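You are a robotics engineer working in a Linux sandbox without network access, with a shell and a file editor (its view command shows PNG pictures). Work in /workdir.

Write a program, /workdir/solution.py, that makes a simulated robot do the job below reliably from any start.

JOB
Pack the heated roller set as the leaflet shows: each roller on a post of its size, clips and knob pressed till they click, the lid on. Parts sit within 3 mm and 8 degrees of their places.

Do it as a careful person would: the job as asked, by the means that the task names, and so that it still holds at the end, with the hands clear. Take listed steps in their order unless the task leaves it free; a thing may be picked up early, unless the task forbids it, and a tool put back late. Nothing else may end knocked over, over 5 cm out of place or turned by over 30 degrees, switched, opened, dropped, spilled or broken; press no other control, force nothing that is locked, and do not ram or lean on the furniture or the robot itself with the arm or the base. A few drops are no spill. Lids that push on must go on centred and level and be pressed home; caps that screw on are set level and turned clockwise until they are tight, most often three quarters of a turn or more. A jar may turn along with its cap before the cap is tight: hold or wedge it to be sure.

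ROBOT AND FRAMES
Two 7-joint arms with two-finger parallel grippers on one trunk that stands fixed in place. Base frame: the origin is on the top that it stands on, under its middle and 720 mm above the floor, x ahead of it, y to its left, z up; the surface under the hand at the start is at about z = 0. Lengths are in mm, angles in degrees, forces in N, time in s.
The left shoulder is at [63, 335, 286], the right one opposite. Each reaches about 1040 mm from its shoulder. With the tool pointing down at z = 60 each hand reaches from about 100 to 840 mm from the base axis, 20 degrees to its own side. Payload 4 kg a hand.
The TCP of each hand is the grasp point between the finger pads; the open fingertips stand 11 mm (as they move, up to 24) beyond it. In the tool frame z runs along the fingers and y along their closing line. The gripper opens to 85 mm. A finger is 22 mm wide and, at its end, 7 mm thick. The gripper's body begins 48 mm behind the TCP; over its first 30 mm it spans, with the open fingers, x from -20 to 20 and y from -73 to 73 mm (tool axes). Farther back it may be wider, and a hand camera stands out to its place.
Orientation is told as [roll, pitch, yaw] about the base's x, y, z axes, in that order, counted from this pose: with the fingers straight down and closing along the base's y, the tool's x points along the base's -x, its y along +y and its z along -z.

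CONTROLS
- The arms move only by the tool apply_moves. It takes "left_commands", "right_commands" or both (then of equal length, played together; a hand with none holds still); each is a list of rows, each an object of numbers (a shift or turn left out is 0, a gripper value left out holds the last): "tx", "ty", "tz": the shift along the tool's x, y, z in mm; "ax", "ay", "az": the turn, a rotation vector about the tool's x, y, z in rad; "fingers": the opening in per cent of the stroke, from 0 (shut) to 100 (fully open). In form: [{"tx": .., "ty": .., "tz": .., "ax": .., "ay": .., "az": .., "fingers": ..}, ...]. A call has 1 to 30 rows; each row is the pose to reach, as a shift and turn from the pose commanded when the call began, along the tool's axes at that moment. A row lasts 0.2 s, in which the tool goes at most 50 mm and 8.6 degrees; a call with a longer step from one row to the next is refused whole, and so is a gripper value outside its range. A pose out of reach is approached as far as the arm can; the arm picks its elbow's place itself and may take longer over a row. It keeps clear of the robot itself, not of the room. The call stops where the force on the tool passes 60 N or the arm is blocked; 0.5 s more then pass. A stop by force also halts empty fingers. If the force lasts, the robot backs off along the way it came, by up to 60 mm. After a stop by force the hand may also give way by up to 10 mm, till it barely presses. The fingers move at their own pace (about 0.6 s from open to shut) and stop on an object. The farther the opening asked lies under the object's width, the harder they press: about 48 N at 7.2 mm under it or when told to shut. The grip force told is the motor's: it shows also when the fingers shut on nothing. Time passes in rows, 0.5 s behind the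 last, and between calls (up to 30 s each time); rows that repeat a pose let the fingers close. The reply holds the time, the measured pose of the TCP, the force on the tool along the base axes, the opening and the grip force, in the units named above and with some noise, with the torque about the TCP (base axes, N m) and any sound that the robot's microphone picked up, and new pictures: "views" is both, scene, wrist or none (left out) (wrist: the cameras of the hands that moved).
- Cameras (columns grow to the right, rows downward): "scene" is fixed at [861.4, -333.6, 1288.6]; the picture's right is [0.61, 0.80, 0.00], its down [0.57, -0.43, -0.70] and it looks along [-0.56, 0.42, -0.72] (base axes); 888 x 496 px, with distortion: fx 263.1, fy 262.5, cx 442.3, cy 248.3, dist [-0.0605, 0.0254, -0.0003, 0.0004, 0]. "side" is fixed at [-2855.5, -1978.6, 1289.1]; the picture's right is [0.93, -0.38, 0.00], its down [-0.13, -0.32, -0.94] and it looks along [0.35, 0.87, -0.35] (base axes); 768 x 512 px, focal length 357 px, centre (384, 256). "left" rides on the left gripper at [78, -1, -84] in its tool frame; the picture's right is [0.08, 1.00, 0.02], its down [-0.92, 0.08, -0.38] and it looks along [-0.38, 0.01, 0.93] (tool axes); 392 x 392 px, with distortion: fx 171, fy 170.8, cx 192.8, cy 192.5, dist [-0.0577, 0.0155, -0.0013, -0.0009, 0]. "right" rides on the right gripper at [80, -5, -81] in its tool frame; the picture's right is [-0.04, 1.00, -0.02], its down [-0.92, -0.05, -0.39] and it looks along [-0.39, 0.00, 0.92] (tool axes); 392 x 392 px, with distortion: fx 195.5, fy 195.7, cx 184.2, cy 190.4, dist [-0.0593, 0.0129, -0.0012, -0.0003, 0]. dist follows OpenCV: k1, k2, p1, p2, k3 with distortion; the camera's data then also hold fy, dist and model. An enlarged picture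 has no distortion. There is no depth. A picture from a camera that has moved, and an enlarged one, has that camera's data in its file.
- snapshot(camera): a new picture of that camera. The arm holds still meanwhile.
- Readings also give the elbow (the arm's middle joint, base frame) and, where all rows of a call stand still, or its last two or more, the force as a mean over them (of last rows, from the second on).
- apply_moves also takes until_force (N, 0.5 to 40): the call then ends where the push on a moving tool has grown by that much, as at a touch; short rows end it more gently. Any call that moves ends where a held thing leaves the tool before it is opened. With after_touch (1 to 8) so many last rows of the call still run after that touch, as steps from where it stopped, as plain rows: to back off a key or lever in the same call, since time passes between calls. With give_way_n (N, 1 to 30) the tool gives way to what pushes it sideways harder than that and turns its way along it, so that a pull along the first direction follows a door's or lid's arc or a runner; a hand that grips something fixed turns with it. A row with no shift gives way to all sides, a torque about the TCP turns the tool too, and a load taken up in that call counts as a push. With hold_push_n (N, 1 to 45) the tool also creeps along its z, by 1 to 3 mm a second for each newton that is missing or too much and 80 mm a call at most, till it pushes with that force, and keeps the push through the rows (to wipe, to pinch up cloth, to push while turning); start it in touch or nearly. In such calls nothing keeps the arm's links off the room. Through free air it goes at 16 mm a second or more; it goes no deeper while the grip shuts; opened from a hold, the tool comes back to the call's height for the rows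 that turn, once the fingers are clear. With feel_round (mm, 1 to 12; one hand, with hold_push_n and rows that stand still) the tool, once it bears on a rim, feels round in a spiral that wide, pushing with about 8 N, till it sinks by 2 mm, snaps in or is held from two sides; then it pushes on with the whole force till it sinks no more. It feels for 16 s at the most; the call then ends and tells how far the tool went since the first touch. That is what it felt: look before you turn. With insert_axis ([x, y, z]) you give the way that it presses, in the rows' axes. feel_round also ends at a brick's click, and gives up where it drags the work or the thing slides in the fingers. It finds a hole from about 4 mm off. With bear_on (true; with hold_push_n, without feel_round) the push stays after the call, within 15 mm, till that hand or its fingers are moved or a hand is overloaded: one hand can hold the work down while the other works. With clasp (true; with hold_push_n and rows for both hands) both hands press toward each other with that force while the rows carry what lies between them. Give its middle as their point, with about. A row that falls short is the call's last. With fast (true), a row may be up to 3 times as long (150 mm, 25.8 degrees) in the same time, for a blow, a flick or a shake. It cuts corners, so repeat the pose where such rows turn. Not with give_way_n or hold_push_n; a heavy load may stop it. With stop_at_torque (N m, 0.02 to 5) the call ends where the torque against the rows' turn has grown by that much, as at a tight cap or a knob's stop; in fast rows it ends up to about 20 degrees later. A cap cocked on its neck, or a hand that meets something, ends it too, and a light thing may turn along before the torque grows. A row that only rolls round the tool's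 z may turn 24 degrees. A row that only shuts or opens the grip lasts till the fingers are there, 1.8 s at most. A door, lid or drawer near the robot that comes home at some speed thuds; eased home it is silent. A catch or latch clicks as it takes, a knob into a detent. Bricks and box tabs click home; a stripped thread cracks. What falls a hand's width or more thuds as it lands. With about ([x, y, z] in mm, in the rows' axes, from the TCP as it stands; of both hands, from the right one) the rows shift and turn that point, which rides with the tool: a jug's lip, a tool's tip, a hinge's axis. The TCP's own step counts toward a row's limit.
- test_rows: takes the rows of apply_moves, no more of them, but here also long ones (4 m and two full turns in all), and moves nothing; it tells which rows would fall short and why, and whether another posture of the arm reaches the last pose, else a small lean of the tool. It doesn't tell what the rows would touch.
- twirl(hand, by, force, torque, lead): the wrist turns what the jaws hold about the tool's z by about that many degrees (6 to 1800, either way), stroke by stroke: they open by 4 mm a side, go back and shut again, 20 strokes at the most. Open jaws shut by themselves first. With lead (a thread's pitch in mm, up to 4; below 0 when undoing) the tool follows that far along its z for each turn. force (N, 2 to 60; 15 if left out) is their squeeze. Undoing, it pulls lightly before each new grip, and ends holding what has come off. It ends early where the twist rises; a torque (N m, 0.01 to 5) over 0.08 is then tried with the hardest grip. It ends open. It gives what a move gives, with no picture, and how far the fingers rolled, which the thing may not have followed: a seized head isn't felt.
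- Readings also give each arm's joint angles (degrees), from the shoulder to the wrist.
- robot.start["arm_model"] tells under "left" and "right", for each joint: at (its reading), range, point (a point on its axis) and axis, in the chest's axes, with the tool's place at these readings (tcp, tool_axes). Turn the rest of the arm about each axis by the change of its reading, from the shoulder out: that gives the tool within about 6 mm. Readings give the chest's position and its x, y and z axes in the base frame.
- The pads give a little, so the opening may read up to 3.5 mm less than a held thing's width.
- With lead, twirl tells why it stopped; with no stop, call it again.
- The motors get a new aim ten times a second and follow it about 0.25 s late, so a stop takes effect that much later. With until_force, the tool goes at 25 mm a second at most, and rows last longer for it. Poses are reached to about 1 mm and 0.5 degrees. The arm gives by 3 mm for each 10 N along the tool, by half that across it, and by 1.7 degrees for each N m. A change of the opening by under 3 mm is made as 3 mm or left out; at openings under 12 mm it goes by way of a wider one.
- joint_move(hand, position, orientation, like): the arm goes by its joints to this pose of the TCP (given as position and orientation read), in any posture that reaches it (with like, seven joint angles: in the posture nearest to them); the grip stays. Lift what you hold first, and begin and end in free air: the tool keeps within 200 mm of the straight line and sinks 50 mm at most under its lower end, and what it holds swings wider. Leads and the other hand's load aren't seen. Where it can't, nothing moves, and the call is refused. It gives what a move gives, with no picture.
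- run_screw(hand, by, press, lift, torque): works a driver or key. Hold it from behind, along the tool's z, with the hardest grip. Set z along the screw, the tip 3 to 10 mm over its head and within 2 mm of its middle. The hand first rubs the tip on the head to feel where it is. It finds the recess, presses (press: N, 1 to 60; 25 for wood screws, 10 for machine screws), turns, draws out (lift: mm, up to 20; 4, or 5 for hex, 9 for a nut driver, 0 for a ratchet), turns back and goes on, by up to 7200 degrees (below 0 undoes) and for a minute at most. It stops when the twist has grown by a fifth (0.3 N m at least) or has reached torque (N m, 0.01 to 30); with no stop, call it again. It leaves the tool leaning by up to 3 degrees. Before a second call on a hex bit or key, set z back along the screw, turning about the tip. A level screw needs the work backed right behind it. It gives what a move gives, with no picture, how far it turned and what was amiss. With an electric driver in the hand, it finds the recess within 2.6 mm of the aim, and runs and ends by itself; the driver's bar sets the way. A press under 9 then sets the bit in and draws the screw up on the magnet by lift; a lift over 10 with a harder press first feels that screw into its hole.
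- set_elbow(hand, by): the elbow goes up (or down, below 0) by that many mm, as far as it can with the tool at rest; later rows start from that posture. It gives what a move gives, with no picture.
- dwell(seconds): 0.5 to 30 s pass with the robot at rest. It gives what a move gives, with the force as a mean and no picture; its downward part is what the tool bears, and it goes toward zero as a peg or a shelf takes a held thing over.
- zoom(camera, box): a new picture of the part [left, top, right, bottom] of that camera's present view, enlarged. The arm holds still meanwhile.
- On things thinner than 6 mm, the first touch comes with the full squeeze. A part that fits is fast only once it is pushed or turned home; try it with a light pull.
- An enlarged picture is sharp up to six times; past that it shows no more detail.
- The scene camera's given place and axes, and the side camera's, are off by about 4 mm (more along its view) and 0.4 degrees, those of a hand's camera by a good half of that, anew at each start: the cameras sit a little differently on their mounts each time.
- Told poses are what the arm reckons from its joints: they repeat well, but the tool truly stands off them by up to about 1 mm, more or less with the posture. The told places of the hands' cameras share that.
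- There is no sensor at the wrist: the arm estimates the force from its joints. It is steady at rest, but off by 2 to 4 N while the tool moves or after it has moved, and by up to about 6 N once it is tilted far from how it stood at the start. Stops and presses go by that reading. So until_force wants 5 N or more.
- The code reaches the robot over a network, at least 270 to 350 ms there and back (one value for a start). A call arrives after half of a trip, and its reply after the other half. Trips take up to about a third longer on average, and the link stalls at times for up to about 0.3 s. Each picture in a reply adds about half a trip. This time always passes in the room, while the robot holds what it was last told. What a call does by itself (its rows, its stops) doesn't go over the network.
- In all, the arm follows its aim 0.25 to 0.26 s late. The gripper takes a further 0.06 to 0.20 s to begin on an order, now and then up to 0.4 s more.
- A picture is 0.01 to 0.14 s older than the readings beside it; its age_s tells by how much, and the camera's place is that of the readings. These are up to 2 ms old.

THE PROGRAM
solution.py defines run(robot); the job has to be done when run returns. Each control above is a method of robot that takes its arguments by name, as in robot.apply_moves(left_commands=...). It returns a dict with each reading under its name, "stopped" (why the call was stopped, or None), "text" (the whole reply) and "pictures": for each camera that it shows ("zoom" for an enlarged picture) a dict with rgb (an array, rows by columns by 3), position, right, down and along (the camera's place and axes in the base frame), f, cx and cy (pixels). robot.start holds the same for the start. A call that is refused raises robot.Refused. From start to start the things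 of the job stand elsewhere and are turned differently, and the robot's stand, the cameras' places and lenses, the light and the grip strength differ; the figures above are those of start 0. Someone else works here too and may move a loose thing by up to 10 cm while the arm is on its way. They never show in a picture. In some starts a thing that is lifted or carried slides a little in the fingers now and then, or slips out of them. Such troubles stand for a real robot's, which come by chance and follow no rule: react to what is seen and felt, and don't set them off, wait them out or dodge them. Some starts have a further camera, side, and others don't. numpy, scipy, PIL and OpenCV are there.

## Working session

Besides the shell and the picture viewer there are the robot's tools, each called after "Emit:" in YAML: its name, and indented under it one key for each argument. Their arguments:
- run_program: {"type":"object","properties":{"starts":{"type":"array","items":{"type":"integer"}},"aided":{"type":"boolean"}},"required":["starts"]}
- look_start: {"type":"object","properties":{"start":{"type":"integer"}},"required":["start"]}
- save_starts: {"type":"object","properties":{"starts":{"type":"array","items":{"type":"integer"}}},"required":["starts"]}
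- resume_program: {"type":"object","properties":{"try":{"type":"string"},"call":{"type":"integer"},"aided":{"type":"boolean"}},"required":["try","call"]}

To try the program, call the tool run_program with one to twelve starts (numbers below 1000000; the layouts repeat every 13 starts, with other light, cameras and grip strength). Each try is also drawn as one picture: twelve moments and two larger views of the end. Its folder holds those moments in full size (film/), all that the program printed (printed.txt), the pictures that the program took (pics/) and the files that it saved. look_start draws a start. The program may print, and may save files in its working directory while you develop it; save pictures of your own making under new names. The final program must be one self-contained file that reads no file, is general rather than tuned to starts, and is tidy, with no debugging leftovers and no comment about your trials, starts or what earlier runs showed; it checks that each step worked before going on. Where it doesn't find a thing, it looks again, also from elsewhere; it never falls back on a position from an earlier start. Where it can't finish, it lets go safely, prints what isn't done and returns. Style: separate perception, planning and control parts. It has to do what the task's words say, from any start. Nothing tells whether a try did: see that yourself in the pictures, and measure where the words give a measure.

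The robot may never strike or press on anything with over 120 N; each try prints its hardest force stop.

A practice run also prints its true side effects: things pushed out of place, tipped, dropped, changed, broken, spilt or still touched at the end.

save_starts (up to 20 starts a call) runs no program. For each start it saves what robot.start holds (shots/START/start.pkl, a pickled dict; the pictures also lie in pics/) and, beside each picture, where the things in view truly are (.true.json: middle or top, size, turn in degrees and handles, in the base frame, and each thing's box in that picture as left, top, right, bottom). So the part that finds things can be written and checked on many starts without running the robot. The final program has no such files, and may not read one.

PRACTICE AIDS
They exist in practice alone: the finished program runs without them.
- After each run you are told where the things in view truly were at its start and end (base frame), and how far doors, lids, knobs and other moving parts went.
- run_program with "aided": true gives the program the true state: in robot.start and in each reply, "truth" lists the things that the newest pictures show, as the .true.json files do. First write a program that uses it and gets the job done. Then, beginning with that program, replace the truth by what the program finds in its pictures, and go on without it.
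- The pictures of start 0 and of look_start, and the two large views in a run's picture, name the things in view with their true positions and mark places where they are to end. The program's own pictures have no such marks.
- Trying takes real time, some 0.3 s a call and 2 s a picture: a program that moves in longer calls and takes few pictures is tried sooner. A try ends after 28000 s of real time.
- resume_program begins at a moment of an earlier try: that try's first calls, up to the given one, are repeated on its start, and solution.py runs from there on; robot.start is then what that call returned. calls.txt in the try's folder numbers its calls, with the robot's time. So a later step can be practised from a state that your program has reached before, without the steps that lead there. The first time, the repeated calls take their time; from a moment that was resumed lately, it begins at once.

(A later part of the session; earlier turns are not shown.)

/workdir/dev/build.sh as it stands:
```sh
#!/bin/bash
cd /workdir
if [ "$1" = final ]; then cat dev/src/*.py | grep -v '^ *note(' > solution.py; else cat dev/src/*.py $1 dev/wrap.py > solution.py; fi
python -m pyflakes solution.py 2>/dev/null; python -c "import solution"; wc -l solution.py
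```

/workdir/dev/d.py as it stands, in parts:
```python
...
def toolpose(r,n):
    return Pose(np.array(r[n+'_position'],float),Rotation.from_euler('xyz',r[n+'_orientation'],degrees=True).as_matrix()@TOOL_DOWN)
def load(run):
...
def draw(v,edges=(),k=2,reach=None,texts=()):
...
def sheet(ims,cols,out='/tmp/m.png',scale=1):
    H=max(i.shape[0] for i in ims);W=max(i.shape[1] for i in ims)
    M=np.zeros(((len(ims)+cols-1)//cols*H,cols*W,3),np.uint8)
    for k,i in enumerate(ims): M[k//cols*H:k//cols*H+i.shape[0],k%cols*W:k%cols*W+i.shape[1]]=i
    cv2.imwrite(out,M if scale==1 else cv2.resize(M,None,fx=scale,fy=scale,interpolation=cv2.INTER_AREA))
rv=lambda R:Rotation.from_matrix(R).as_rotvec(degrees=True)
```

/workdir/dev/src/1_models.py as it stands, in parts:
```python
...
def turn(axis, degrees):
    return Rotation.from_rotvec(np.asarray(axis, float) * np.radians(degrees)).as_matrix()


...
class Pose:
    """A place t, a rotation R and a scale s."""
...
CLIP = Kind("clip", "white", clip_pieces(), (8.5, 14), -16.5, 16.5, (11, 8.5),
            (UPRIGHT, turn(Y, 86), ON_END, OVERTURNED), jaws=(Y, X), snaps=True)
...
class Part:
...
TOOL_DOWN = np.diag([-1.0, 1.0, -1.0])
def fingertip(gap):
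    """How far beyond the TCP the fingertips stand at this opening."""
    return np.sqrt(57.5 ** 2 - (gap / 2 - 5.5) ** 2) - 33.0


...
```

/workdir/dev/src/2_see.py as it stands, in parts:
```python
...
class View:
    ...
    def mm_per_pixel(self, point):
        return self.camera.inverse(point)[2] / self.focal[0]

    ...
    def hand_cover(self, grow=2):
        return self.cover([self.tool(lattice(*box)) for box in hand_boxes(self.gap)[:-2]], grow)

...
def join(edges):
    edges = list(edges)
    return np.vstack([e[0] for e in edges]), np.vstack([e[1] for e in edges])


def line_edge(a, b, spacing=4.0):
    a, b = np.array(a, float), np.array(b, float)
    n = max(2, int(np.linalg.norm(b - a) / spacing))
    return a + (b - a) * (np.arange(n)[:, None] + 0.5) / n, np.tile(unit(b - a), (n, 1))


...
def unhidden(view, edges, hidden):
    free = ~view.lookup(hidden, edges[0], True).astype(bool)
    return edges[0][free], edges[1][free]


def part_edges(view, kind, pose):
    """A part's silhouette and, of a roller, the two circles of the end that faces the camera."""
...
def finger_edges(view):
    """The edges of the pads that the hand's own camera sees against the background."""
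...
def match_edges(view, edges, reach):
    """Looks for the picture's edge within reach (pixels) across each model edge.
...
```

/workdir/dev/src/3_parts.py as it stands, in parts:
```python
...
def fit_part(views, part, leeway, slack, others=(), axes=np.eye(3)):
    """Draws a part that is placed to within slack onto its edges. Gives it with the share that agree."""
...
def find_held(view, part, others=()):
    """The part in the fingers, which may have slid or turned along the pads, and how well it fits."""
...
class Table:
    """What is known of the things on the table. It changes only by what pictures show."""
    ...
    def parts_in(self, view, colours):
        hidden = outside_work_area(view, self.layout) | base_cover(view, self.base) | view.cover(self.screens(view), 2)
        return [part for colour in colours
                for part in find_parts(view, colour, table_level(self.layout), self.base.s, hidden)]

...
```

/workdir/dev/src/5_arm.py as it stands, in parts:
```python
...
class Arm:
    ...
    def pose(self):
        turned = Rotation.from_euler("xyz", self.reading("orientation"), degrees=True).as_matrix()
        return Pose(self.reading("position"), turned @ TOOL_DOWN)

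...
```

```bash
cd /workdir && cat > dev/t12.py <<'EOF'
exec(open('/workdir/dev/d.py').read())
L,V,M=load('009_start11')
for i in range(164,173):
    n,kw,r=L[i];print(i,n,{k:(v if 'comm' not in k else (len(v),{a:round(b,2) for a,b in v[-1].items()})) for k,v in kw.items()},r.get('right_position'),r.get('right_orientation'),r.get('right_contact_force'),r.get('right_finger_gap'),r.get('clock'))
print([k for k in L[168][2]])
T=Table(Pose(np.array([301.88,132.34,46.07]),turn(Z,-1.716)))
ims=[]
for i in (21,23,25,27,69,71,137,259,264,266):
    if i not in V: continue
    v=V[i];P=T.parts_in(v,['pink','teal','yellow','white','purple'])
    ims.append(draw(v,[part_edges(v,p.kind,p.pose) for p in P],1,texts=[str(i)+' '+' '.join(p.kind.name[:2] for p in P)]))
for i in (159,162,217,220): ims.append(draw(V[i],[],1,texts=[str(i)]))
sheet(ims,4)
print(sorted(V))
EOF
python dev/t12.py
```

```text
164 apply_moves {'right_commands': (1, {'tx': 0.91, 'ty': 0.27, 'tz': 0.4, 'ax': -0.01, 'ay': -0.0, 'az': -0.0})} [204.5, 232.3, 118.4] [0.3, -8.9, 178.3] [0.2, 1.1, 1.1] 22.1 302.9
165 apply_moves {'right_commands': (1, {'tx': -0.5, 'ty': -0.29, 'tz': -0.7, 'ax': 0.01, 'ay': 0.0, 'az': 0.0})} [204.2, 232.2, 120.1] [0.1, -8.8, 177.9] [1.3, -0.5, 0.1] 22.1 304.0
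166 apply_moves {'right_commands': (11, {'tx': 3.59, 'ty': -0.44, 'tz': 23.76, 'ax': 0.0, 'ay': -0.0, 'az': -0.0}), 'until_force': 10.0} [204.9, 233.0, 98.4] [-0.3, -8.9, 178.0] [0.7, -0.8, 7.6] 22.1 307.1
167 apply_moves {'right_commands': (6, {}), 'hold_push_n': 20, 'insert_axis': [0.15471038629946812, 0.005172922124062666, 0.9879463230599972]} [205.0, 233.7, 98.0] [-0.4, -9.0, 178.0] [-0.8, -4.4, 20.3] 22.1 309.1
168 apply_moves {'right_commands': (6, {}), 'hold_push_n': 32, 'insert_axis': [0.15643446504023087, 0.006895309398956362, 0.9876642713269875]} [205.1, 233.3, 97.3] [-0.3, -8.9, 177.9] [-1.2, -10.8, 33.2] 22.1 311.2
169 apply_moves {'right_commands': (6, {}), 'hold_push_n': 45, 'insert_axis': [0.15471038629946812, 0.005172922124062663, 0.9879463230599972]} [204.9, 233.4, 97.0] [-0.4, -9.0, 178.1] [-2.7, -13.8, 43.7] 22.1 313.2
170 apply_moves {'right_commands': (1, {'fingers': 31.69})} [205.1, 233.8, 96.8] [-0.5, -9.0, 178.3] [-0.2, -0.1, 2.3] 27.2 314.9
171 apply_moves {'right_commands': (4, {'tx': -7.65, 'ty': -0.42, 'tz': -48.3, 'ax': -0.01, 'ay': -0.0, 'az': 0.0})} [204.0, 232.9, 119.4] [0.2, -9.0, 178.2] [0.2, -0.6, 1.9] 27.2 316.6
172 apply_moves {'right_commands': (1, {'fingers': 41.31})} [204.1, 232.9, 118.9] [0.3, -9.0, 178.2] [0.2, -0.6, 1.9] 35.3 318.0
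['stopped', 'text', 'clock', 'left_position', 'left_orientation', 'left_contact_force', 'left_mean force', 'left_ft_torque', 'left_finger_gap', 'left_grasp_force', 'left_joint angles', 'left_elbow', 'right_position', 'right_orientation', 'right_contact_force', 'right_mean force', 'right_ft_torque', 'right_finger_gap', 'right_grasp_force', 'right_joint angles', 'right_elbow', "right joints allow a turn about the tool's z of", 'chest position', 'chest axes', 'heard', 'truth', 'pictures']
[4, 6, 8, 10, 13, 15, 17, 19, 21, 23, 27, 31, 33, 37, 41, 43, 45, 54, 55, 57, 65, 67, 69, 73, 75, 79, 83, 85, 87, 96, 97, 99, 107, 109, 111, 113, 122, 123, 125, 133, 135, 137, 141, 146, 148, 150, 159, 160, 162, 175, 177, 179, 188, 189, 191, 204, 206, 208, 217, 218, 220, 232, 234, 236, 243, 244, 246, 259, 264, 266]
```

View /tmp/m.png

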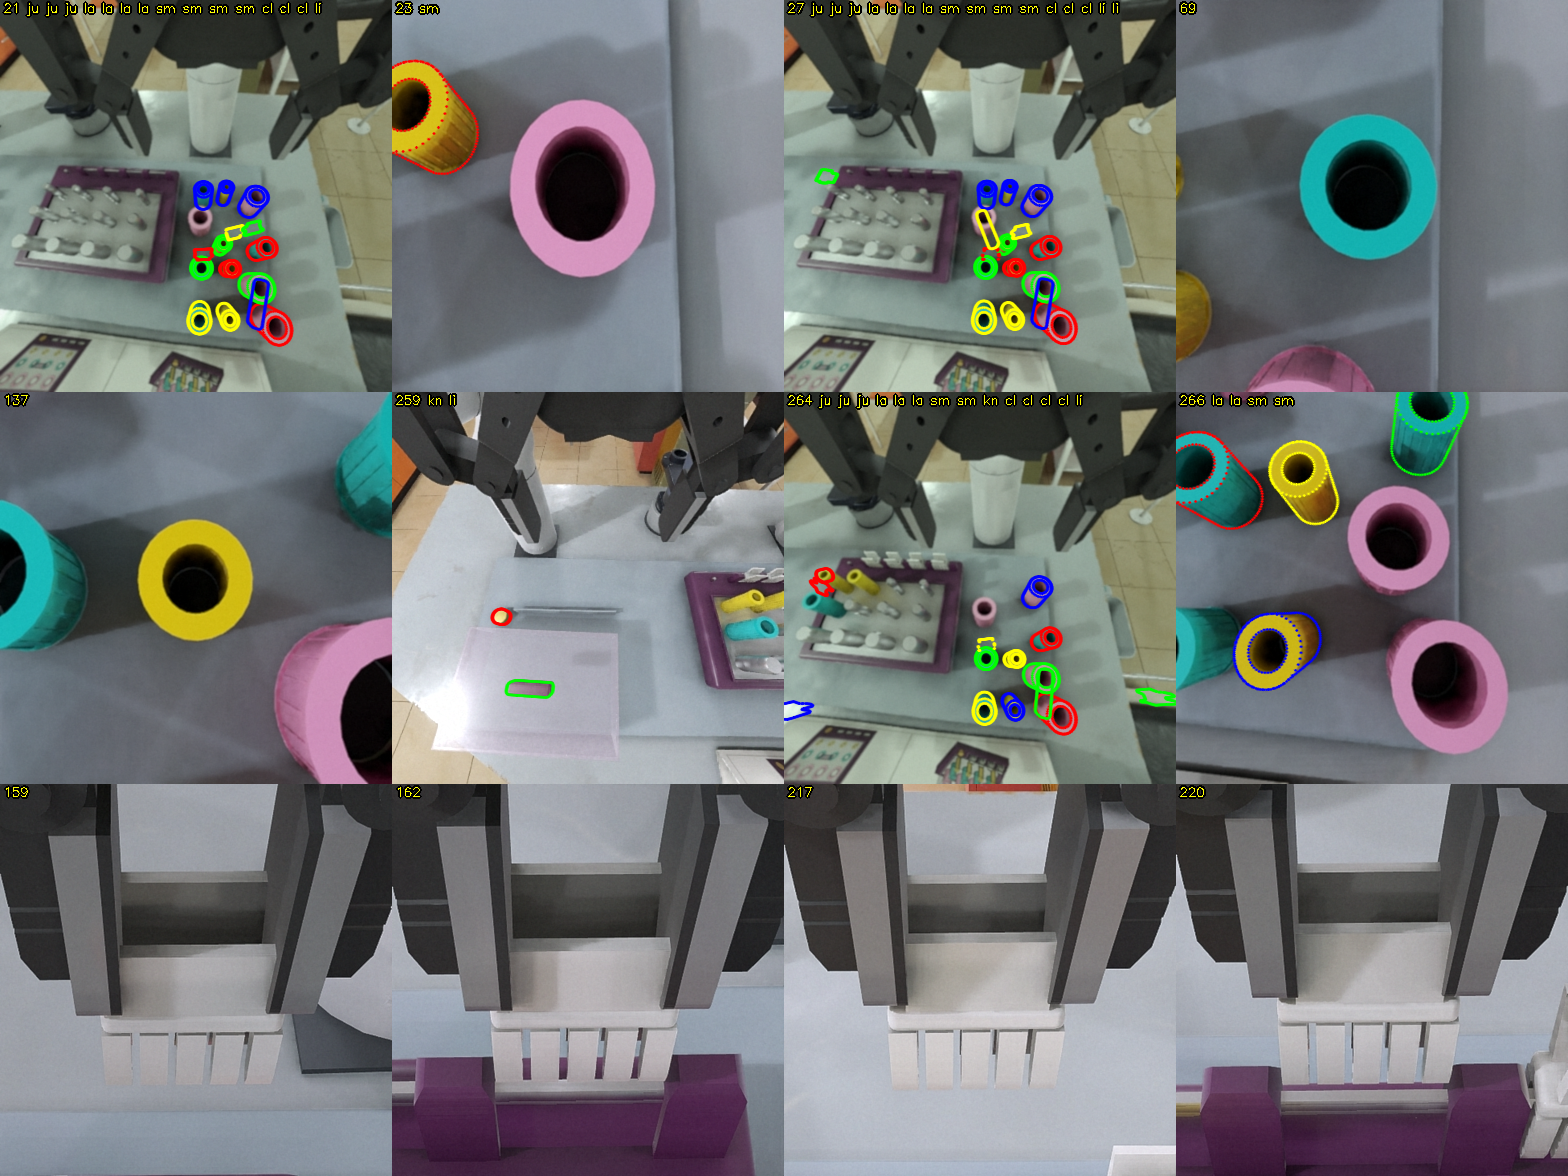

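```bash
cd /workdir && cat > dev/calls.py <<'EOF'
import pickle,glob,sys
L=pickle.load(open(glob.glob('/workdir/runs/%s/log.pkl'%sys.argv[1])[0],'rb'))
for rng in sys.argv[2:]:
  a,b=map(int,rng.split('-'))
  for i in range(a,min(b+1,len(L))):
    n,kw,r=L[i];h='left' if 'left_commands' in kw else 'right'
    print(i,n[:5],{k[:10]:(v if 'comm' not in k else (len(v),{a:round(b,2) for a,b in v[-1].items() if abs(b)>.005})) for k,v in kw.items() if k not in('insert_axis','box')},*[r.get(h+'_'+k,'') for k in('position','orientation','contact_force','finger_gap')],r.get('clock',''),r.get('heard',''),r.get('stopped') or '')
EOF
python dev/calls.py 009_start11 173-174 195-203 223-231 250-258; python - <<'EOF'
import pickle
L=pickle.load(open('/workdir/runs/009_start11/log.pkl','rb'))
print(L[169][2]['text']);print(L[171][1])
EOF
```

```text
173 apply {'right_comm': (2, {'tx': -4.19, 'ty': 0.14, 'tz': -26.48, 'ax': 0.01})} [203.3, 233.2, 146.6] [0.2, -9.0, 178.2] [-0.5, -0.1, 1.8] 35.3 319.2  
174 apply {'right_comm': (14, {'tx': 37.56, 'ty': 424.09, 'tz': -111.52, 'ay': 0.16, 'az': -0.03, 'fingers': 100.0})} [244.9, -192.3, 250.0] [-0.4, -0.1, 179.8] [1.3, 0.2, 1.0] 84.8 322.9  
195 apply {'right_comm': (10, {'tx': -0.97, 'ty': 0.89, 'tz': 22.92, 'ax': 0.01}), 'until_forc': 10.0} [200.3, 188.6, 99.1] [0.0, 1.0, 177.7] [1.3, 1.8, 5.9] 22.1 353.7  
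196 apply {'right_comm': (6, {}), 'hold_push_': 20} [200.5, 189.6, 98.8] [-0.2, 1.0, 177.6] [-0.2, -2.9, 20.4] 22.1 355.9  
197 apply {'right_comm': (6, {}), 'hold_push_': 32} [200.1, 188.9, 97.7] [-0.2, 1.1, 177.5] [-1.3, -7.2, 32.4] 22.1 358.0 snap 
198 apply {'right_comm': (6, {}), 'hold_push_': 45} [200.2, 189.0, 97.3] [-0.3, 1.2, 177.6] [-2.2, -12.4, 45.8] 22.1 360.0  
199 apply {'right_comm': (1, {'fingers': 31.69})} [199.8, 188.2, 97.4] [-0.5, 1.1, 177.7] [0.2, 0.0, 3.6] 27.2 362.6  
200 apply {'right_comm': (4, {'tx': 0.94, 'ty': -0.43, 'tz': -48.81, 'ax': -0.01})} [199.6, 188.0, 121.5] [0.5, 0.8, 177.7] [-0.7, -0.1, 0.7] 27.2 364.3  
201 apply {'right_comm': (1, {'fingers': 41.31})} [199.6, 188.1, 121.6] [0.5, 0.8, 177.7] [-0.7, -0.1, 0.7] 35.3 365.6  
202 apply {'right_comm': (2, {'tx': 0.34, 'ty': 0.21, 'tz': -24.62, 'ax': 0.01})} [200.3, 188.6, 146.8] [-0.2, 0.8, 177.7] [-0.4, -0.6, 2.4] 35.3 366.8  
203 apply {'right_comm': (13, {'tx': 61.14, 'ty': 378.15, 'tz': -106.01, 'ay': -0.01, 'az': -0.04, 'fingers': 100.0})} [244.5, -192.7, 252.9] [-0.1, 0.1, 179.9] [1.3, -0.4, 1.4] 85.1 370.3  
223 apply {'right_comm': (10, {'tx': 6.24, 'ty': -0.2, 'tz': 21.87}), 'until_forc': 10.0} [203.6, 144.1, 99.1] [0.1, -15.4, 178.5] [1.1, -1.4, 8.9] 22.1 400.9  
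224 apply {'right_comm': (6, {}), 'hold_push_': 20} [203.7, 144.2, 99.0] [0.1, -15.4, 178.5] [0.9, -3.7, 19.8] 22.1 402.9  
225 apply {'right_comm': (6, {}), 'hold_push_': 32} [203.8, 143.7, 98.2] [0.0, -15.6, 178.6] [-0.1, -8.8, 31.5] 22.1 405.0 snap 
226 apply {'right_comm': (6, {}), 'hold_push_': 45} [203.9, 143.8, 98.1] [-0.2, -15.7, 178.6] [-1.4, -13.8, 46.6] 22.1 407.1  
227 apply {'right_comm': (1, {'fingers': 31.69})} [203.9, 143.7, 98.1] [-0.3, -15.6, 178.6] [0.4, 0.1, 3.2] 27.2 408.8  
228 apply {'right_comm': (4, {'tx': -12.65, 'ty': -0.24, 'tz': -45.32})} [202.5, 144.2, 123.2] [0.0, -15.2, 178.5] [0.1, -0.8, 2.7] 27.2 410.5  
229 apply {'right_comm': (1, {'fingers': 41.31})} [202.9, 144.3, 123.2] [0.0, -15.3, 178.5] [0.6, -0.9, 2.9] 35.3 411.8  
230 apply {'right_comm': (2, {'tx': -5.79, 'tz': -21.18})} [202.9, 143.9, 145.5] [0.0, -15.2, 178.5] [0.1, -1.2, 2.1] 35.3 413.0  
231 apply {'right_comm': (12, {'tx': 20.83, 'ty': 334.7, 'tz': -116.36, 'ay': 0.27, 'az': -0.03, 'fingers': 100.0})} [244.7, -191.9, 252.9] [0.0, 0.2, 179.9] [0.7, 0.4, 1.7] 84.8 416.3  
250 apply {'right_comm': (10, {'tx': 5.16, 'ty': -0.2, 'tz': 22.13}), 'until_forc': 10.0} [201.8, 99.2, 99.4] [-0.3, -12.7, 178.2] [2.4, -0.1, 8.3] 22.1 444.7  
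251 apply {'right_comm': (6, {}), 'hold_push_': 20} [201.8, 99.9, 98.7] [-0.3, -12.9, 178.3] [1.9, -3.1, 21.0] 22.1 446.8  
252 apply {'right_comm': (6, {}), 'hold_push_': 32} [202.3, 99.6, 97.5] [-0.2, -13.3, 178.3] [1.7, -6.7, 33.2] 22.1 449.0 snap 
253 apply {'right_comm': (6, {}), 'hold_push_': 45} [202.4, 99.6, 97.4] [-0.2, -13.4, 178.2] [-0.7, -8.8, 44.8] 22.1 451.0  
254 apply {'right_comm': (1, {'fingers': 31.69})} [202.7, 99.4, 97.3] [-0.4, -13.7, 178.1] [0.3, -0.3, 2.8] 27.2 453.3  
255 apply {'right_comm': (4, {'tx': -11.44, 'ty': -0.33, 'tz': -46.91, 'ax': -0.01})} [199.9, 98.7, 125.9] [0.3, -12.9, 178.0] [1.2, -0.9, 2.0] 27.2 455.0  
256 apply {'right_comm': (1, {'fingers': 41.31})} [200.2, 98.7, 125.6] [0.3, -12.9, 178.0] [1.1, -0.9, 2.0] 35.3 456.2  
257 apply {'right_comm': (2, {'tx': -4.46, 'ty': 0.1, 'tz': -19.48})} [201.0, 99.4, 145.7] [0.2, -12.8, 178.0] [-1.1, -0.1, 2.7] 35.3 457.5  
258 apply {'right_comm': (10, {'tx': 28.92, 'ty': 290.1, 'tz': -114.91, 'ay': 0.22, 'az': -0.03, 'fingers': 100.0})} [245.5, -192.1, 251.2] [-0.3, 0.1, -179.8] [0.4, 0.5, 2.3] 85.1 460.5  
clock: 313.2
left_position: [329.9, 480.0, 299.7]
left_orientation: [-0.1, 0.0, 179.8]
left_contact_force: [0.4, -1.8, 0.1]
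left_mean force: [0.42, -1.79, 0.09]
left_ft_torque: [0.26, 0.2, 0.12]
left_finger_gap: 85.1
left_grasp_force: 0.0
left_joint angles: [23.1, 0.1, 53.3, 108.0, 0.0, 71.9, 30.4]
left_elbow: [68.9, 334.9, 707.1]
right_position: [204.9, 233.4, 97.0]
right_orientation: [-0.4, -9.0, 178.1]
right_contact_force: [-2.7, -13.8, 43.7]
right_mean force: [-2.16, -14.3, 42.75]
right_ft_torque: [-0.55, -0.23, 0.05]
right_finger_gap: 22.1
right_grasp_force: 42.1
right_joint angles: [64.7, 50.3, -12.3, 70.2, 0.7, 62.2, -75.1]
right_elbow: [203.0, -40.0, 555.9]
right joints allow a turn about the tool's z of: [130.0, -290.0]
chest position: [-0.1, -0.0, 285.8]
chest axes: [[1.0, 0.0, 0.0003], [0.0, 1.0, 0.0003], [-0.0003, -0.0003, 1.0]]
{'right_commands': [{'tx': -1.9126316817953182, 'ty': -0.10538060577354713, 'tz': -12.075421365398114, 'ax': -0.008513075578491888, 'ay': -5.739615351355998e-06, 'az': 0.0013484150974684785}, {'tx': -3.8252633635906648, 'ty': -0.21076121154706584, 'tz': -24.150842730796256, 'ax': -0.008513075578491888, 'ay': -5.739615351355998e-06, 'az': 0.0013484150974684785}, {'tx': -5.737895045386011, 'ty': -0.316141817320613, 'tz': -36.22626409619434, 'ax': -0.008513075578491888, 'ay': -5.739615351355998e-06, 'az': 0.0013484150974684785}, {'tx': -7.6505267271813295, 'ty': -0.4215224230941317, 'tz': -48.301685461592484, 'ax': -0.008513075578491888, 'ay': -5.739615351355998e-06, 'az': 0.0013484150974684785}]}
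```

```bash
cd /workdir && cat > dev/exp2.py <<'EOF'
def run(robot):
    def show(t,r): print(t,r['right_position'],r['right_contact_force'],r['clock'],r.get('heard'))
    A=lambda rows,**k:robot.apply_moves(right_commands=rows,**k)
    ax=[0.1547,0.0052,0.988]
    up=lambda d:{'tx':-d*ax[0],'tz':-d*ax[2]}
    show('start',robot.start)
    show('press20',A([{}]*6,hold_push_n=20,insert_axis=ax))
    show('dwell',robot.dwell(seconds=1))
    show('still',A([{}]*2))
    for i in range(4): show('up1',A([up(1)]*2))
    show('press32',A([{}]*8,hold_push_n=32,insert_axis=ax))
    show('dwell',robot.dwell(seconds=1))
    show('press32',A([{}]*8,hold_push_n=32,insert_axis=ax))
    show('dwell',robot.dwell(seconds=1))
    show('open',A([{'fingers':32}]))
    show('still',A([{}]*2))
    for i in range(5): show('up3',A([up(3)]*2))
    show('up',A([up(12*i) for i in range(1,5)]))
EOF
dev/build.sh dev/exp2.py
```

```text
1385 solution.py
```

Emit:
resume_program:
  try: "009_start11"
  call: 166

```text
start 11: the program ran to its end; ended at 337 s after 19 calls; force stops 0; side effects: none; picture: runs/010_start11/film.png
truly, at the start (base frame, mm): jumbo heated roller middle [245.0, 410.0, 40.0], turned 116.0 degrees; jumbo heated roller middle [286.0, 317.0, 40.0], turned -67.0 degrees; jumbo heated roller middle [385.0, 406.0, 40.0], turned 71.0 degrees; jumbo heated roller middle [432.0, 424.0, 40.0], turned 80.0 degrees; large heated roller middle [236.0, 320.0, 40.0], turned 118.0 degrees; large heated roller middle [329.0, 419.0, 40.0], turned 40.0 degrees; large heated roller middle [362.0, 322.0, 40.0], turned -152.0 degrees; large heated roller middle [429.0, 322.0, 40.0], turned 5.0 degrees; small heated roller middle [229.0, 360.0, 40.0], turned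 81.0 degrees; small heated roller middle [326.0, 353.0, 40.0], turned 139.0 degrees; small heated roller middle [361.0, 366.0, 40.0], turned 107.0 degrees; small heated roller middle [426.0, 362.0, 40.0], turned -101.0 degrees; roller set lid middle [367.0, -277.0, 55.0], turned 87.0 degrees; butterfly clip middle [252.0, -176.0, 32.0], turned -92.0 degrees; butterfly clip middle [250.0, -225.0, 32.0], turned -92.0 degrees; butterfly clip middle [249.0, -274.0, 32.0], turned -93.0 degrees
truly, at the end (base frame, mm): jumbo heated roller middle [244.0, 411.0, 40.0], turned 116.0 degrees; jumbo heated roller middle [286.0, 317.0, 40.0], turned -67.0 degrees; jumbo heated roller middle [385.0, 406.0, 40.0], turned 71.0 degrees; jumbo heated roller middle [432.0, 424.0, 40.0], turned 80.0 degrees; large heated roller middle [295.0, 49.0, 76.0], turned 158.0 degrees; large heated roller middle [329.0, 420.0, 40.0], turned 40.0 degrees; large heated roller middle [362.0, 322.0, 40.0], turned -152.0 degrees; large heated roller middle [429.0, 322.0, 40.0], turned 5.0 degrees; small heated roller middle [251.0, 51.0, 76.0], turned 102.0 degrees; small heated roller middle [252.0, 106.0, 76.0], turned 145.0 degrees; small heated roller middle [361.0, 366.0, 40.0], turned 107.0 degrees; small heated roller middle [426.0, 362.0, 40.0], turned -101.0 degrees; butterfly clip middle [202.0, 234.0, 68.0], turned -92.0 degrees; roller set base middle [281.0, 133.0, 53.0], turned -92.0 degrees; roller set board middle [292.0, 10.0, 14.0], turned -92.0 degrees; roller set leaflet middle [574.0, 207.0, 131.0], turned -92.0 degrees
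start [204.6, 233.1, 98.4] [0.7, -0.8, 7.6] 307.1 None
press20 [205.0, 233.6, 98.0] [-0.7, -4.2, 20.2] 309.1 None
dwell [205.0, 233.6, 98.0] [-0.7, -4.2, 20.2] 311.0 None
still [205.0, 233.6, 98.0] [-0.7, -4.2, 20.2] 312.3 None
up1 [205.0, 233.7, 98.0] [-0.8, -4.1, 19.0] 313.5 None
up1 [205.0, 233.7, 98.1] [-0.7, -3.6, 17.4] 314.8 None
up1 [204.9, 233.6, 98.1] [-0.6, -3.0, 15.8] 316.0 None
up1 [204.9, 233.6, 98.1] [-0.5, -2.4, 14.2] 317.2 None
   #8 320s heard: snap
press32 [205.1, 233.2, 97.2] [-0.6, -10.8, 30.9] 319.7 snap
dwell [204.9, 233.3, 97.1] [-0.6, -11.3, 30.6] 321.6 None
press32 [204.9, 233.3, 97.1] [-1.3, -10.5, 31.9] 324.0 None
dwell [204.8, 233.3, 97.1] [-1.3, -10.5, 31.9] 325.9 None
open [204.5, 233.5, 96.9] [-0.8, 0.4, 1.8] 327.6 None
still [204.6, 233.5, 97.0] [-0.8, 0.4, 1.8] 328.9 None
up3 [205.0, 234.6, 95.0] [-0.2, -4.9, 22.9] 330.2 None
up3 [205.0, 234.6, 95.0] [0.1, -4.0, 19.0] 331.5 None
up3 [205.0, 234.4, 95.1] [0.5, -2.5, 14.4] 332.8 None
up3 [205.0, 234.2, 95.1] [0.8, -0.8, 9.5] 334.0 None
up3 [204.8, 233.9, 95.3] [0.8, 0.5, 4.7] 335.3 None
up [203.3, 232.3, 141.8] [0.4, 1.4, 1.4] 336.9 None
```

```bash
cd /workdir && cat > dev/t12.py <<'EOF'
exec(open('/workdir/dev/d.py').read())
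L,V,M=load('009_start11')
ims=[]
for i in (159,188,217,243):
    v=V[i];T=[t for t in L[i][2]['truth'] if 'clip' in t['name']];t=min(T,key=lambda t:np.linalg.norm(t['centre']-v.tool.t))
    p=Part(CLIP,Pose(np.array(t['centre']),turn(Z,v.tool.yaw)))
    q,qq=find_held(v,p);print(q.pose.t-p.pose.t,q.pose.tilt,qq)
    r,rq=fit_part([v],p,(1,1,1,0,0,0),2);print('   ',r.pose.t-p.pose.t,rq)
    ims.append(draw(v,[unhidden(v,part_edges(v,CLIP,x.pose),v.hand_cover()) for x in(q,r)]+[finger_edges(v)],1.8))
sheet(ims,2)
EOF
python dev/t12.py
```

```text
[ 1.16  0.13 -0.66] 5.387687299290033 0.8235294117647058
    [0.49 0.18 0.14] 0.8208955223880597
[-0.17  0.53  0.03] 0.35980729297053476 0.9523809523809523
    [-0.45  0.54 -0.33] 0.9523809523809523
[ 0.72  0.26 -0.57] 5.457489992574401 0.8732394366197183
    [-2.83  0.16 -3.11] 0.7333333333333333
[ 0.14  0.1  -0.19] 5.854082552580086 0.9142857142857143
    [-3.64  0.   -2.83] 0.7638888888888888
```

View /tmp/m.png

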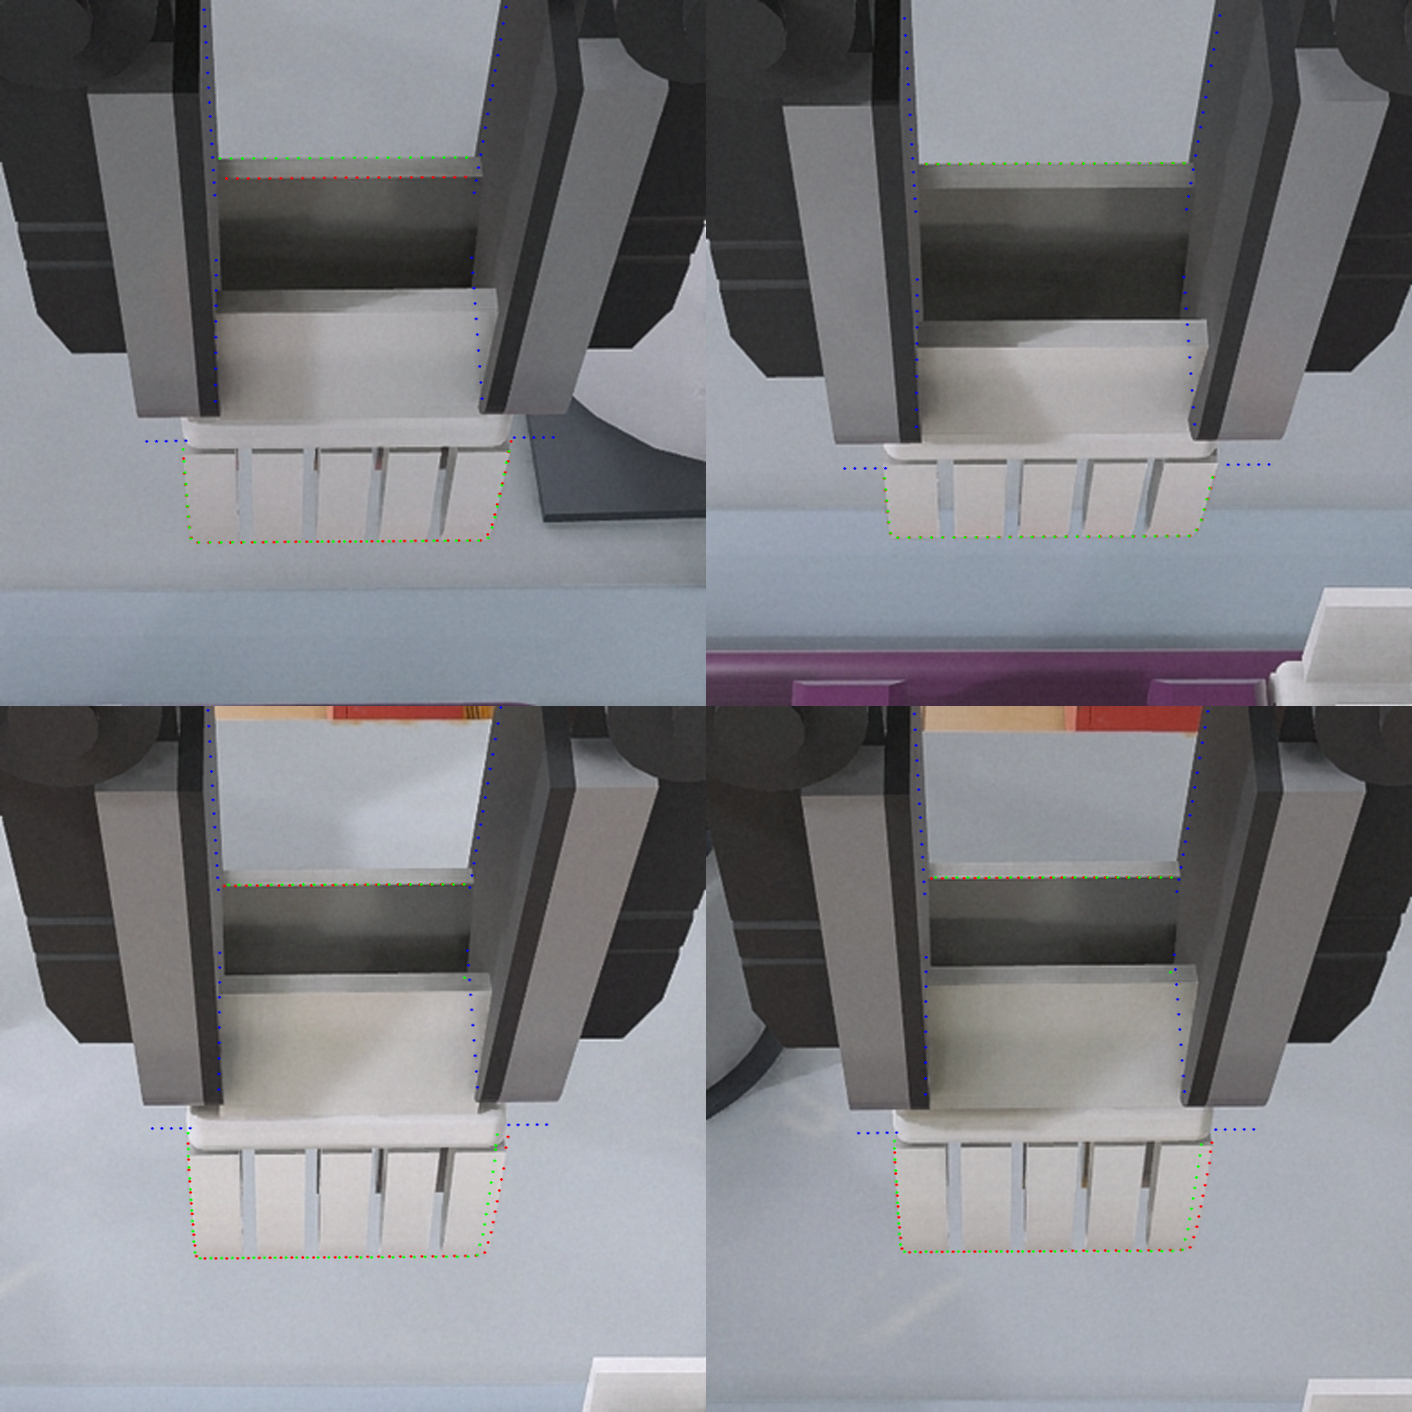

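```bash
cd /workdir && cat > dev/t12.py <<'EOF'
exec(open('/workdir/dev/d.py').read())
L,V,M=load('009_start11')
print({n:(m.fix.t,rv(m.fix.R)) for n,m in M.items()})
ims=[]
for i in (8,17,150,160,54,55,96,97,45):
    v=V[i];y,tip,w=v.gap/2,fingertip(v.gap),11
    o=[]
    for side in(1,-1):
      for e,d in((line_edge((w - 3, side * y, tip), (3 - w, side * y, tip), 1.5),Y*side),(line_edge((-w, side * y, tip - 3), (-w, side * y, tip - 30), 1.5),Y*side),(line_edge((w, side * y, tip - 3), (w, side * y, tip - 30), 1.5),Y*side),(line_edge((w, side * (y + 2), tip), (w, side * (y + 6), tip), 0.7),Z),(line_edge((w, side * (y + 2), tip-37.5), (w, side * (y + 6), tip-37.5), 0.7),Z)):
        p,m,g=match_edges(v,(v.tool(e[0]),e[1]@v.tool.R.T),max(3,2.5/v.mm_per_pixel(v.tool.t)))
        o.append(np.median(m/(g@v.tool.R@d)) if len(m) else np.nan)
    print(i,v.name,v.gap,round(tip,1),np.array(o))
    ims.append(draw(v,[finger_edges(v)],1.2))
sheet(ims[:6],3)
EOF
python dev/t12.py
```

```text
{'left': (array([ 0.49,  0.21, -4.16]), array([ 0.35, -0.11,  0.03])), 'right': (array([ 0.08, -1.56,  2.22]), array([-0.06, -0.03, -0.08]))}
8 right 85.1 11.0 [ 0.03  0.01  1.47 -1.17 -0.08 -0.05  0.03  1.45  3.17   nan]
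17 left 85.1 11.0 [ 0.03 -0.01  1.3  -0.68 -0.04 -0.13  0.08  1.29  2.98  0.34]
150 right 57.1 19.7 [nan nan nan nan nan nan nan nan nan nan]
160 right 22.1 24.2 [ 1.58  2.85  1.04 -3.62   nan  0.78  3.04  1.05 -3.91   nan]
54 left 27.7 23.9 [ 1.36  1.19  1.15 -2.44  0.07 -0.68  0.6   1.09 -2.72  0.2 ]
55 left 27.7 23.9 [ 1.81   nan  1.13 -2.28   nan -0.84   nan  1.07 -2.8    nan]
96 left 22.4 24.2 [ 0.75  0.53  0.98 -3.64  0.08 -1.81  0.3   0.96 -3.53  0.16]
97 left 22.4 24.2 [ 1.97   nan  0.97 -3.83   nan -1.5    nan  0.91 -3.57   nan]
45 left 65.2 17.7 [-0.04   nan   nan   nan   nan   nan   nan   nan   nan   nan]
```

View /tmp/m.png

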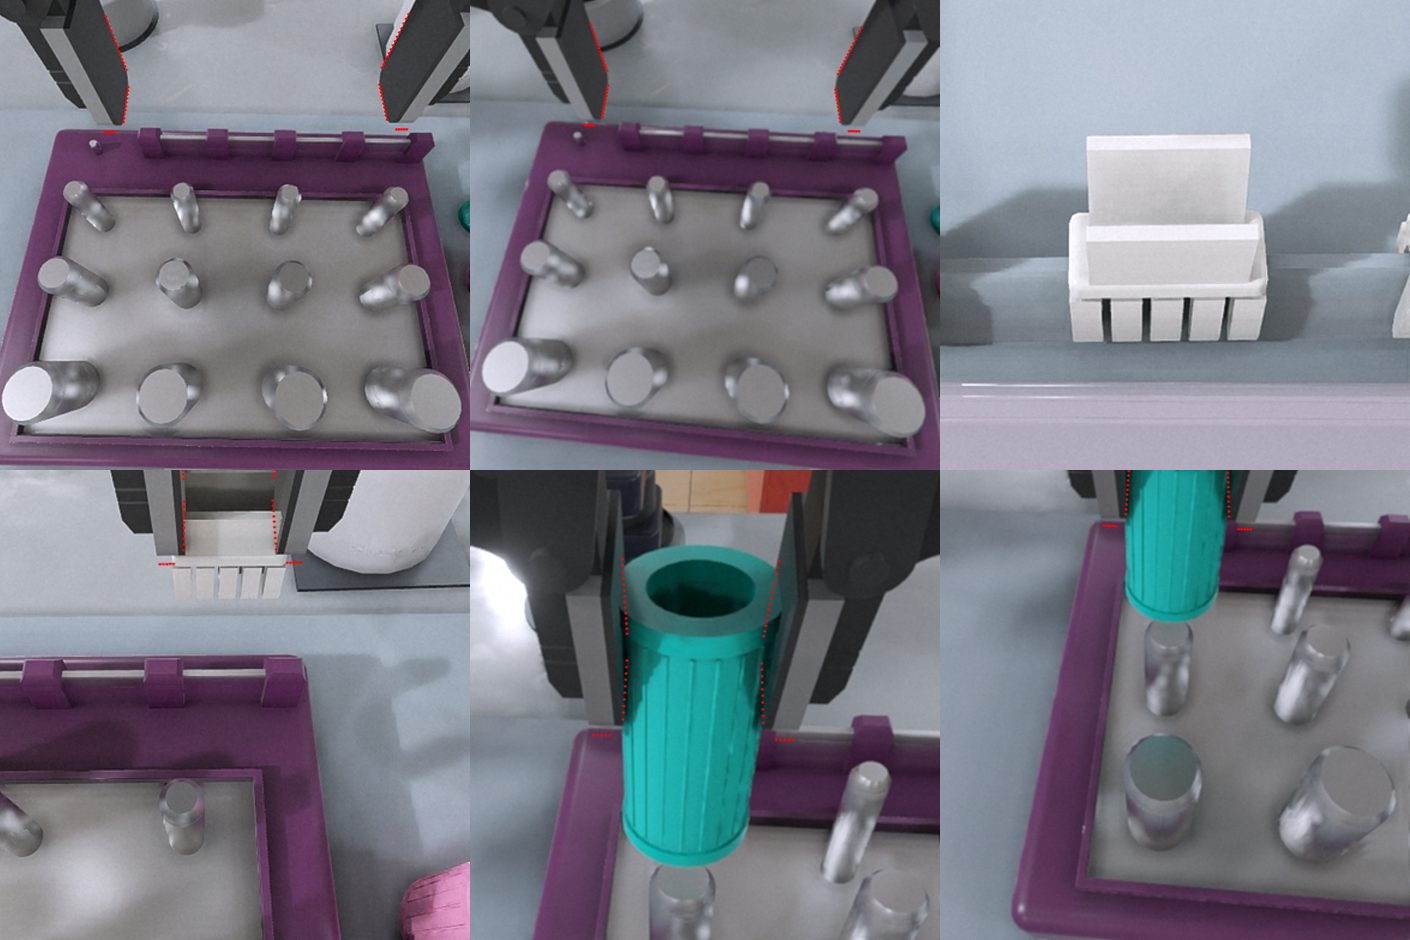

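```bash
cd /workdir && cat > dev/t12.py <<'EOF'
exec(open('/workdir/dev/d.py').read())
L,V,M=load('009_start11')
n='left';kw=L[2][1]
C=Pose(np.array(kw['position']),Rotation.from_euler('xyz',kw['orientation'],degrees=True).as_matrix()@TOOL_DOWN)
for i in range(3,135):
    nm,kw,r=L[i]
    if n+'_commands' in kw:
        w=kw[n+'_commands'][-1];g=lambda k:w.get(k,0.)
        C2=C@Pose(np.array([g('tx'),g('ty'),g('tz')]),Rotation.from_rotvec([g('ax'),g('ay'),g('az')]).as_matrix())
        m=toolpose(r,n)
        if 39<i<66 or i>107:print(i,len(kw[n+'_commands']),np.round(C2.t-C.t),m.t-C2.t,rv(m.R@C2.R.T),r['clock'])
        C=C2
EOF
python dev/t12.py
```

```text
40 1 [0. 0. 0.] [-0.87  0.62 -0.06] [-0.04 -0.   -0.13] 100.3
42 5 [-112.   -1.  -75.] [-0.49  0.45 -0.11] [ 0.15 -0.2  -0.08] 107.7
44 8 [ 62.  -5. -68.] [-0.26  0.26 -0.2 ] [ 0.12  0.22 -0.1 ] 110.8
46 1 [0. 0. 0.] [-0.16  0.36  0.1 ] [0.06 0.14 0.  ] 112.9
47 1 [ 0.  0. -9.] [ 0.13 -0.09 -0.24] [-0.    0.06  0.  ] 114.1
48 1 [-0.  0.  0.] [ 0.25 -0.45 -0.57] [-0.07 -0.01  0.1 ] 115.1
49 1 [-0.  0.  0.] [-0.74  0.09  0.19] [-0.13 -0.09  0.2 ] 116.2
50 10 [  1.  -0. -32.] [-0.37  0.26 -0.24] [-0.13 -0.09  0.3 ] 119.0
51 1 [0. 0. 0.] [-0.07 -0.04 -0.24] [-0.21 -0.03 -0.27] 120.8
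52 8 [  0.  -0. 108.] [-0.12 -0.15 -0.23] [-0.08  0.12  0.2 ] 123.3
53 12 [  58. -269.   -0.] [-0.79 -0.87  0.02] [ 0.02  0.12 -0.13] 126.6
56 2 [  3.   1. -17.] [-0.35  0.17 -0.45] [ 0.02 -0.08 -0.03] 129.0
58 1 [-1. -1. -2.] [-0.6  -0.01  0.08] [ 0.02 -0.26 -0.03] 130.6
59 1 [ 0.  0. -1.] [-0.26 -0.09  0.4 ] [-0.08  0.16  0.1 ] 131.7
60 1 [-0.  0. -0.] [-0.21  0.13  0.23] [-0.08 -0.03  0.1 ] 132.8
61 16 [ -0.  -0. -53.] [-0.34  0.18  0.16] [-0.08 -0.21  0.2 ] 136.9
62 1 [0. 0. 0.] [-0.34  0.18  0.06] [-0.08 -0.21  0.2 ] 138.2
63 3 [ 0. -0. 42.] [-0.4   0.24  0.26] [-0.08 -0.31  0.2 ] 139.6
64 1 [0. 0. 0.] [-0.3   0.24 -0.14] [-0.08 -0.21  0.2 ] 141.1
108 10 [ 34. 274. 106.] [-0.44  0.32  0.25] [ 0.02 -0.03 -0.12] 215.1
110 4 [ -32.   33. -100.] [-0.09  0.25  0.45] [-0.08  0.17  0.18] 219.4
112 5 [ 69.  -3. -42.] [0.81 0.41 0.5 ] [-0.08  0.37 -0.02] 222.1
114 1 [0. 0. 0.] [0.61 0.41 0.8 ] [-0.08  0.27 -0.02] 224.0
115 1 [ -1.   0. -11.] [-0.14 -0.1   0.51] [-0.08  0.37 -0.22] 225.0
116 1 [1. 0. 0.] [-0.23 -0.2   0.11] [-0.08 -0.03 -0.02] 226.1
117 1 [0. 0. 0.] [-0.13 -0.09 -0.09] [-0.08  0.07  0.08] 227.3
118 9 [ -0.  -0. -31.] [ 0.24 -0.03  0.31] [-0.08  0.07  0.28] 230.0
119 1 [0. 0. 0.] [ 0.24 -0.13  0.41] [-0.08  0.07  0.28] 231.7
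120 8 [ -0.  -0. 110.] [0.47 0.32 0.12] [-0.08  0.07  0.18] 234.2
121 11 [ -74. -248.   -0.] [-0.06 -0.42 -0.14] [ 0.12  0.07 -0.12] 237.4
124 2 [  1.   1. -18.] [ 0.28  0.49 -0.02] [-0.08  0.07  0.19] 239.8
126 1 [-0. -1. -2.] [-0.31  0.52 -0.06] [-0.28  0.01 -0.11] 241.4
127 1 [ 1. -0.  0.] [-0.31 -0.24  0.2 ] [-0.08  0.06 -0.11] 242.4
128 1 [-0.  1. -0.] [0.6  0.01 0.46] [ 0.12  0.1  -0.02] 243.5
129 17 [ -1.  -0. -54.] [-0.19  0.26  0.62] [ 0.02 -0.26  0.08] 247.8
130 1 [0. 0. 0.] [-0.19  0.26  0.52] [ 0.02 -0.26  0.08] 249.5
131 3 [ 0.  0. 40.] [-0.37  0.35  0.95] [ 0.02 -0.06 -0.02] 250.9
132 1 [0. 0. 0.] [-0.27  0.15  0.55] [0.12 0.04 0.08] 252.6
134 8 [ 36. 218. 106.] [0.05 0.71 0.72] [-0.08  0.14  0.18] 255.8
```

```bash
cd /workdir && python - <<'EOF'
import pickle
L=pickle.load(open('/workdir/runs/009_start11/log.pkl','rb'))
seen={}
for i,(n,kw,r) in enumerate(L):
    for t in r.get('truth',[]):
        if not any(k in t['name'] for k in('heated roller','clip')):
            s=str(t)
            if seen.get(t['name'])!=s: print(i,s[:400])
            seen[t['name']]=s
EOF
```

```text
0 {'name': 'roller set lid', 'centre': [367.0, -277.0, 55.0], 'size': [230.0, 150.0, 91.0], 'yaw': 87.0, 'tilt': 0, 'foot_top_z': [10.0, 101.0]}
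```

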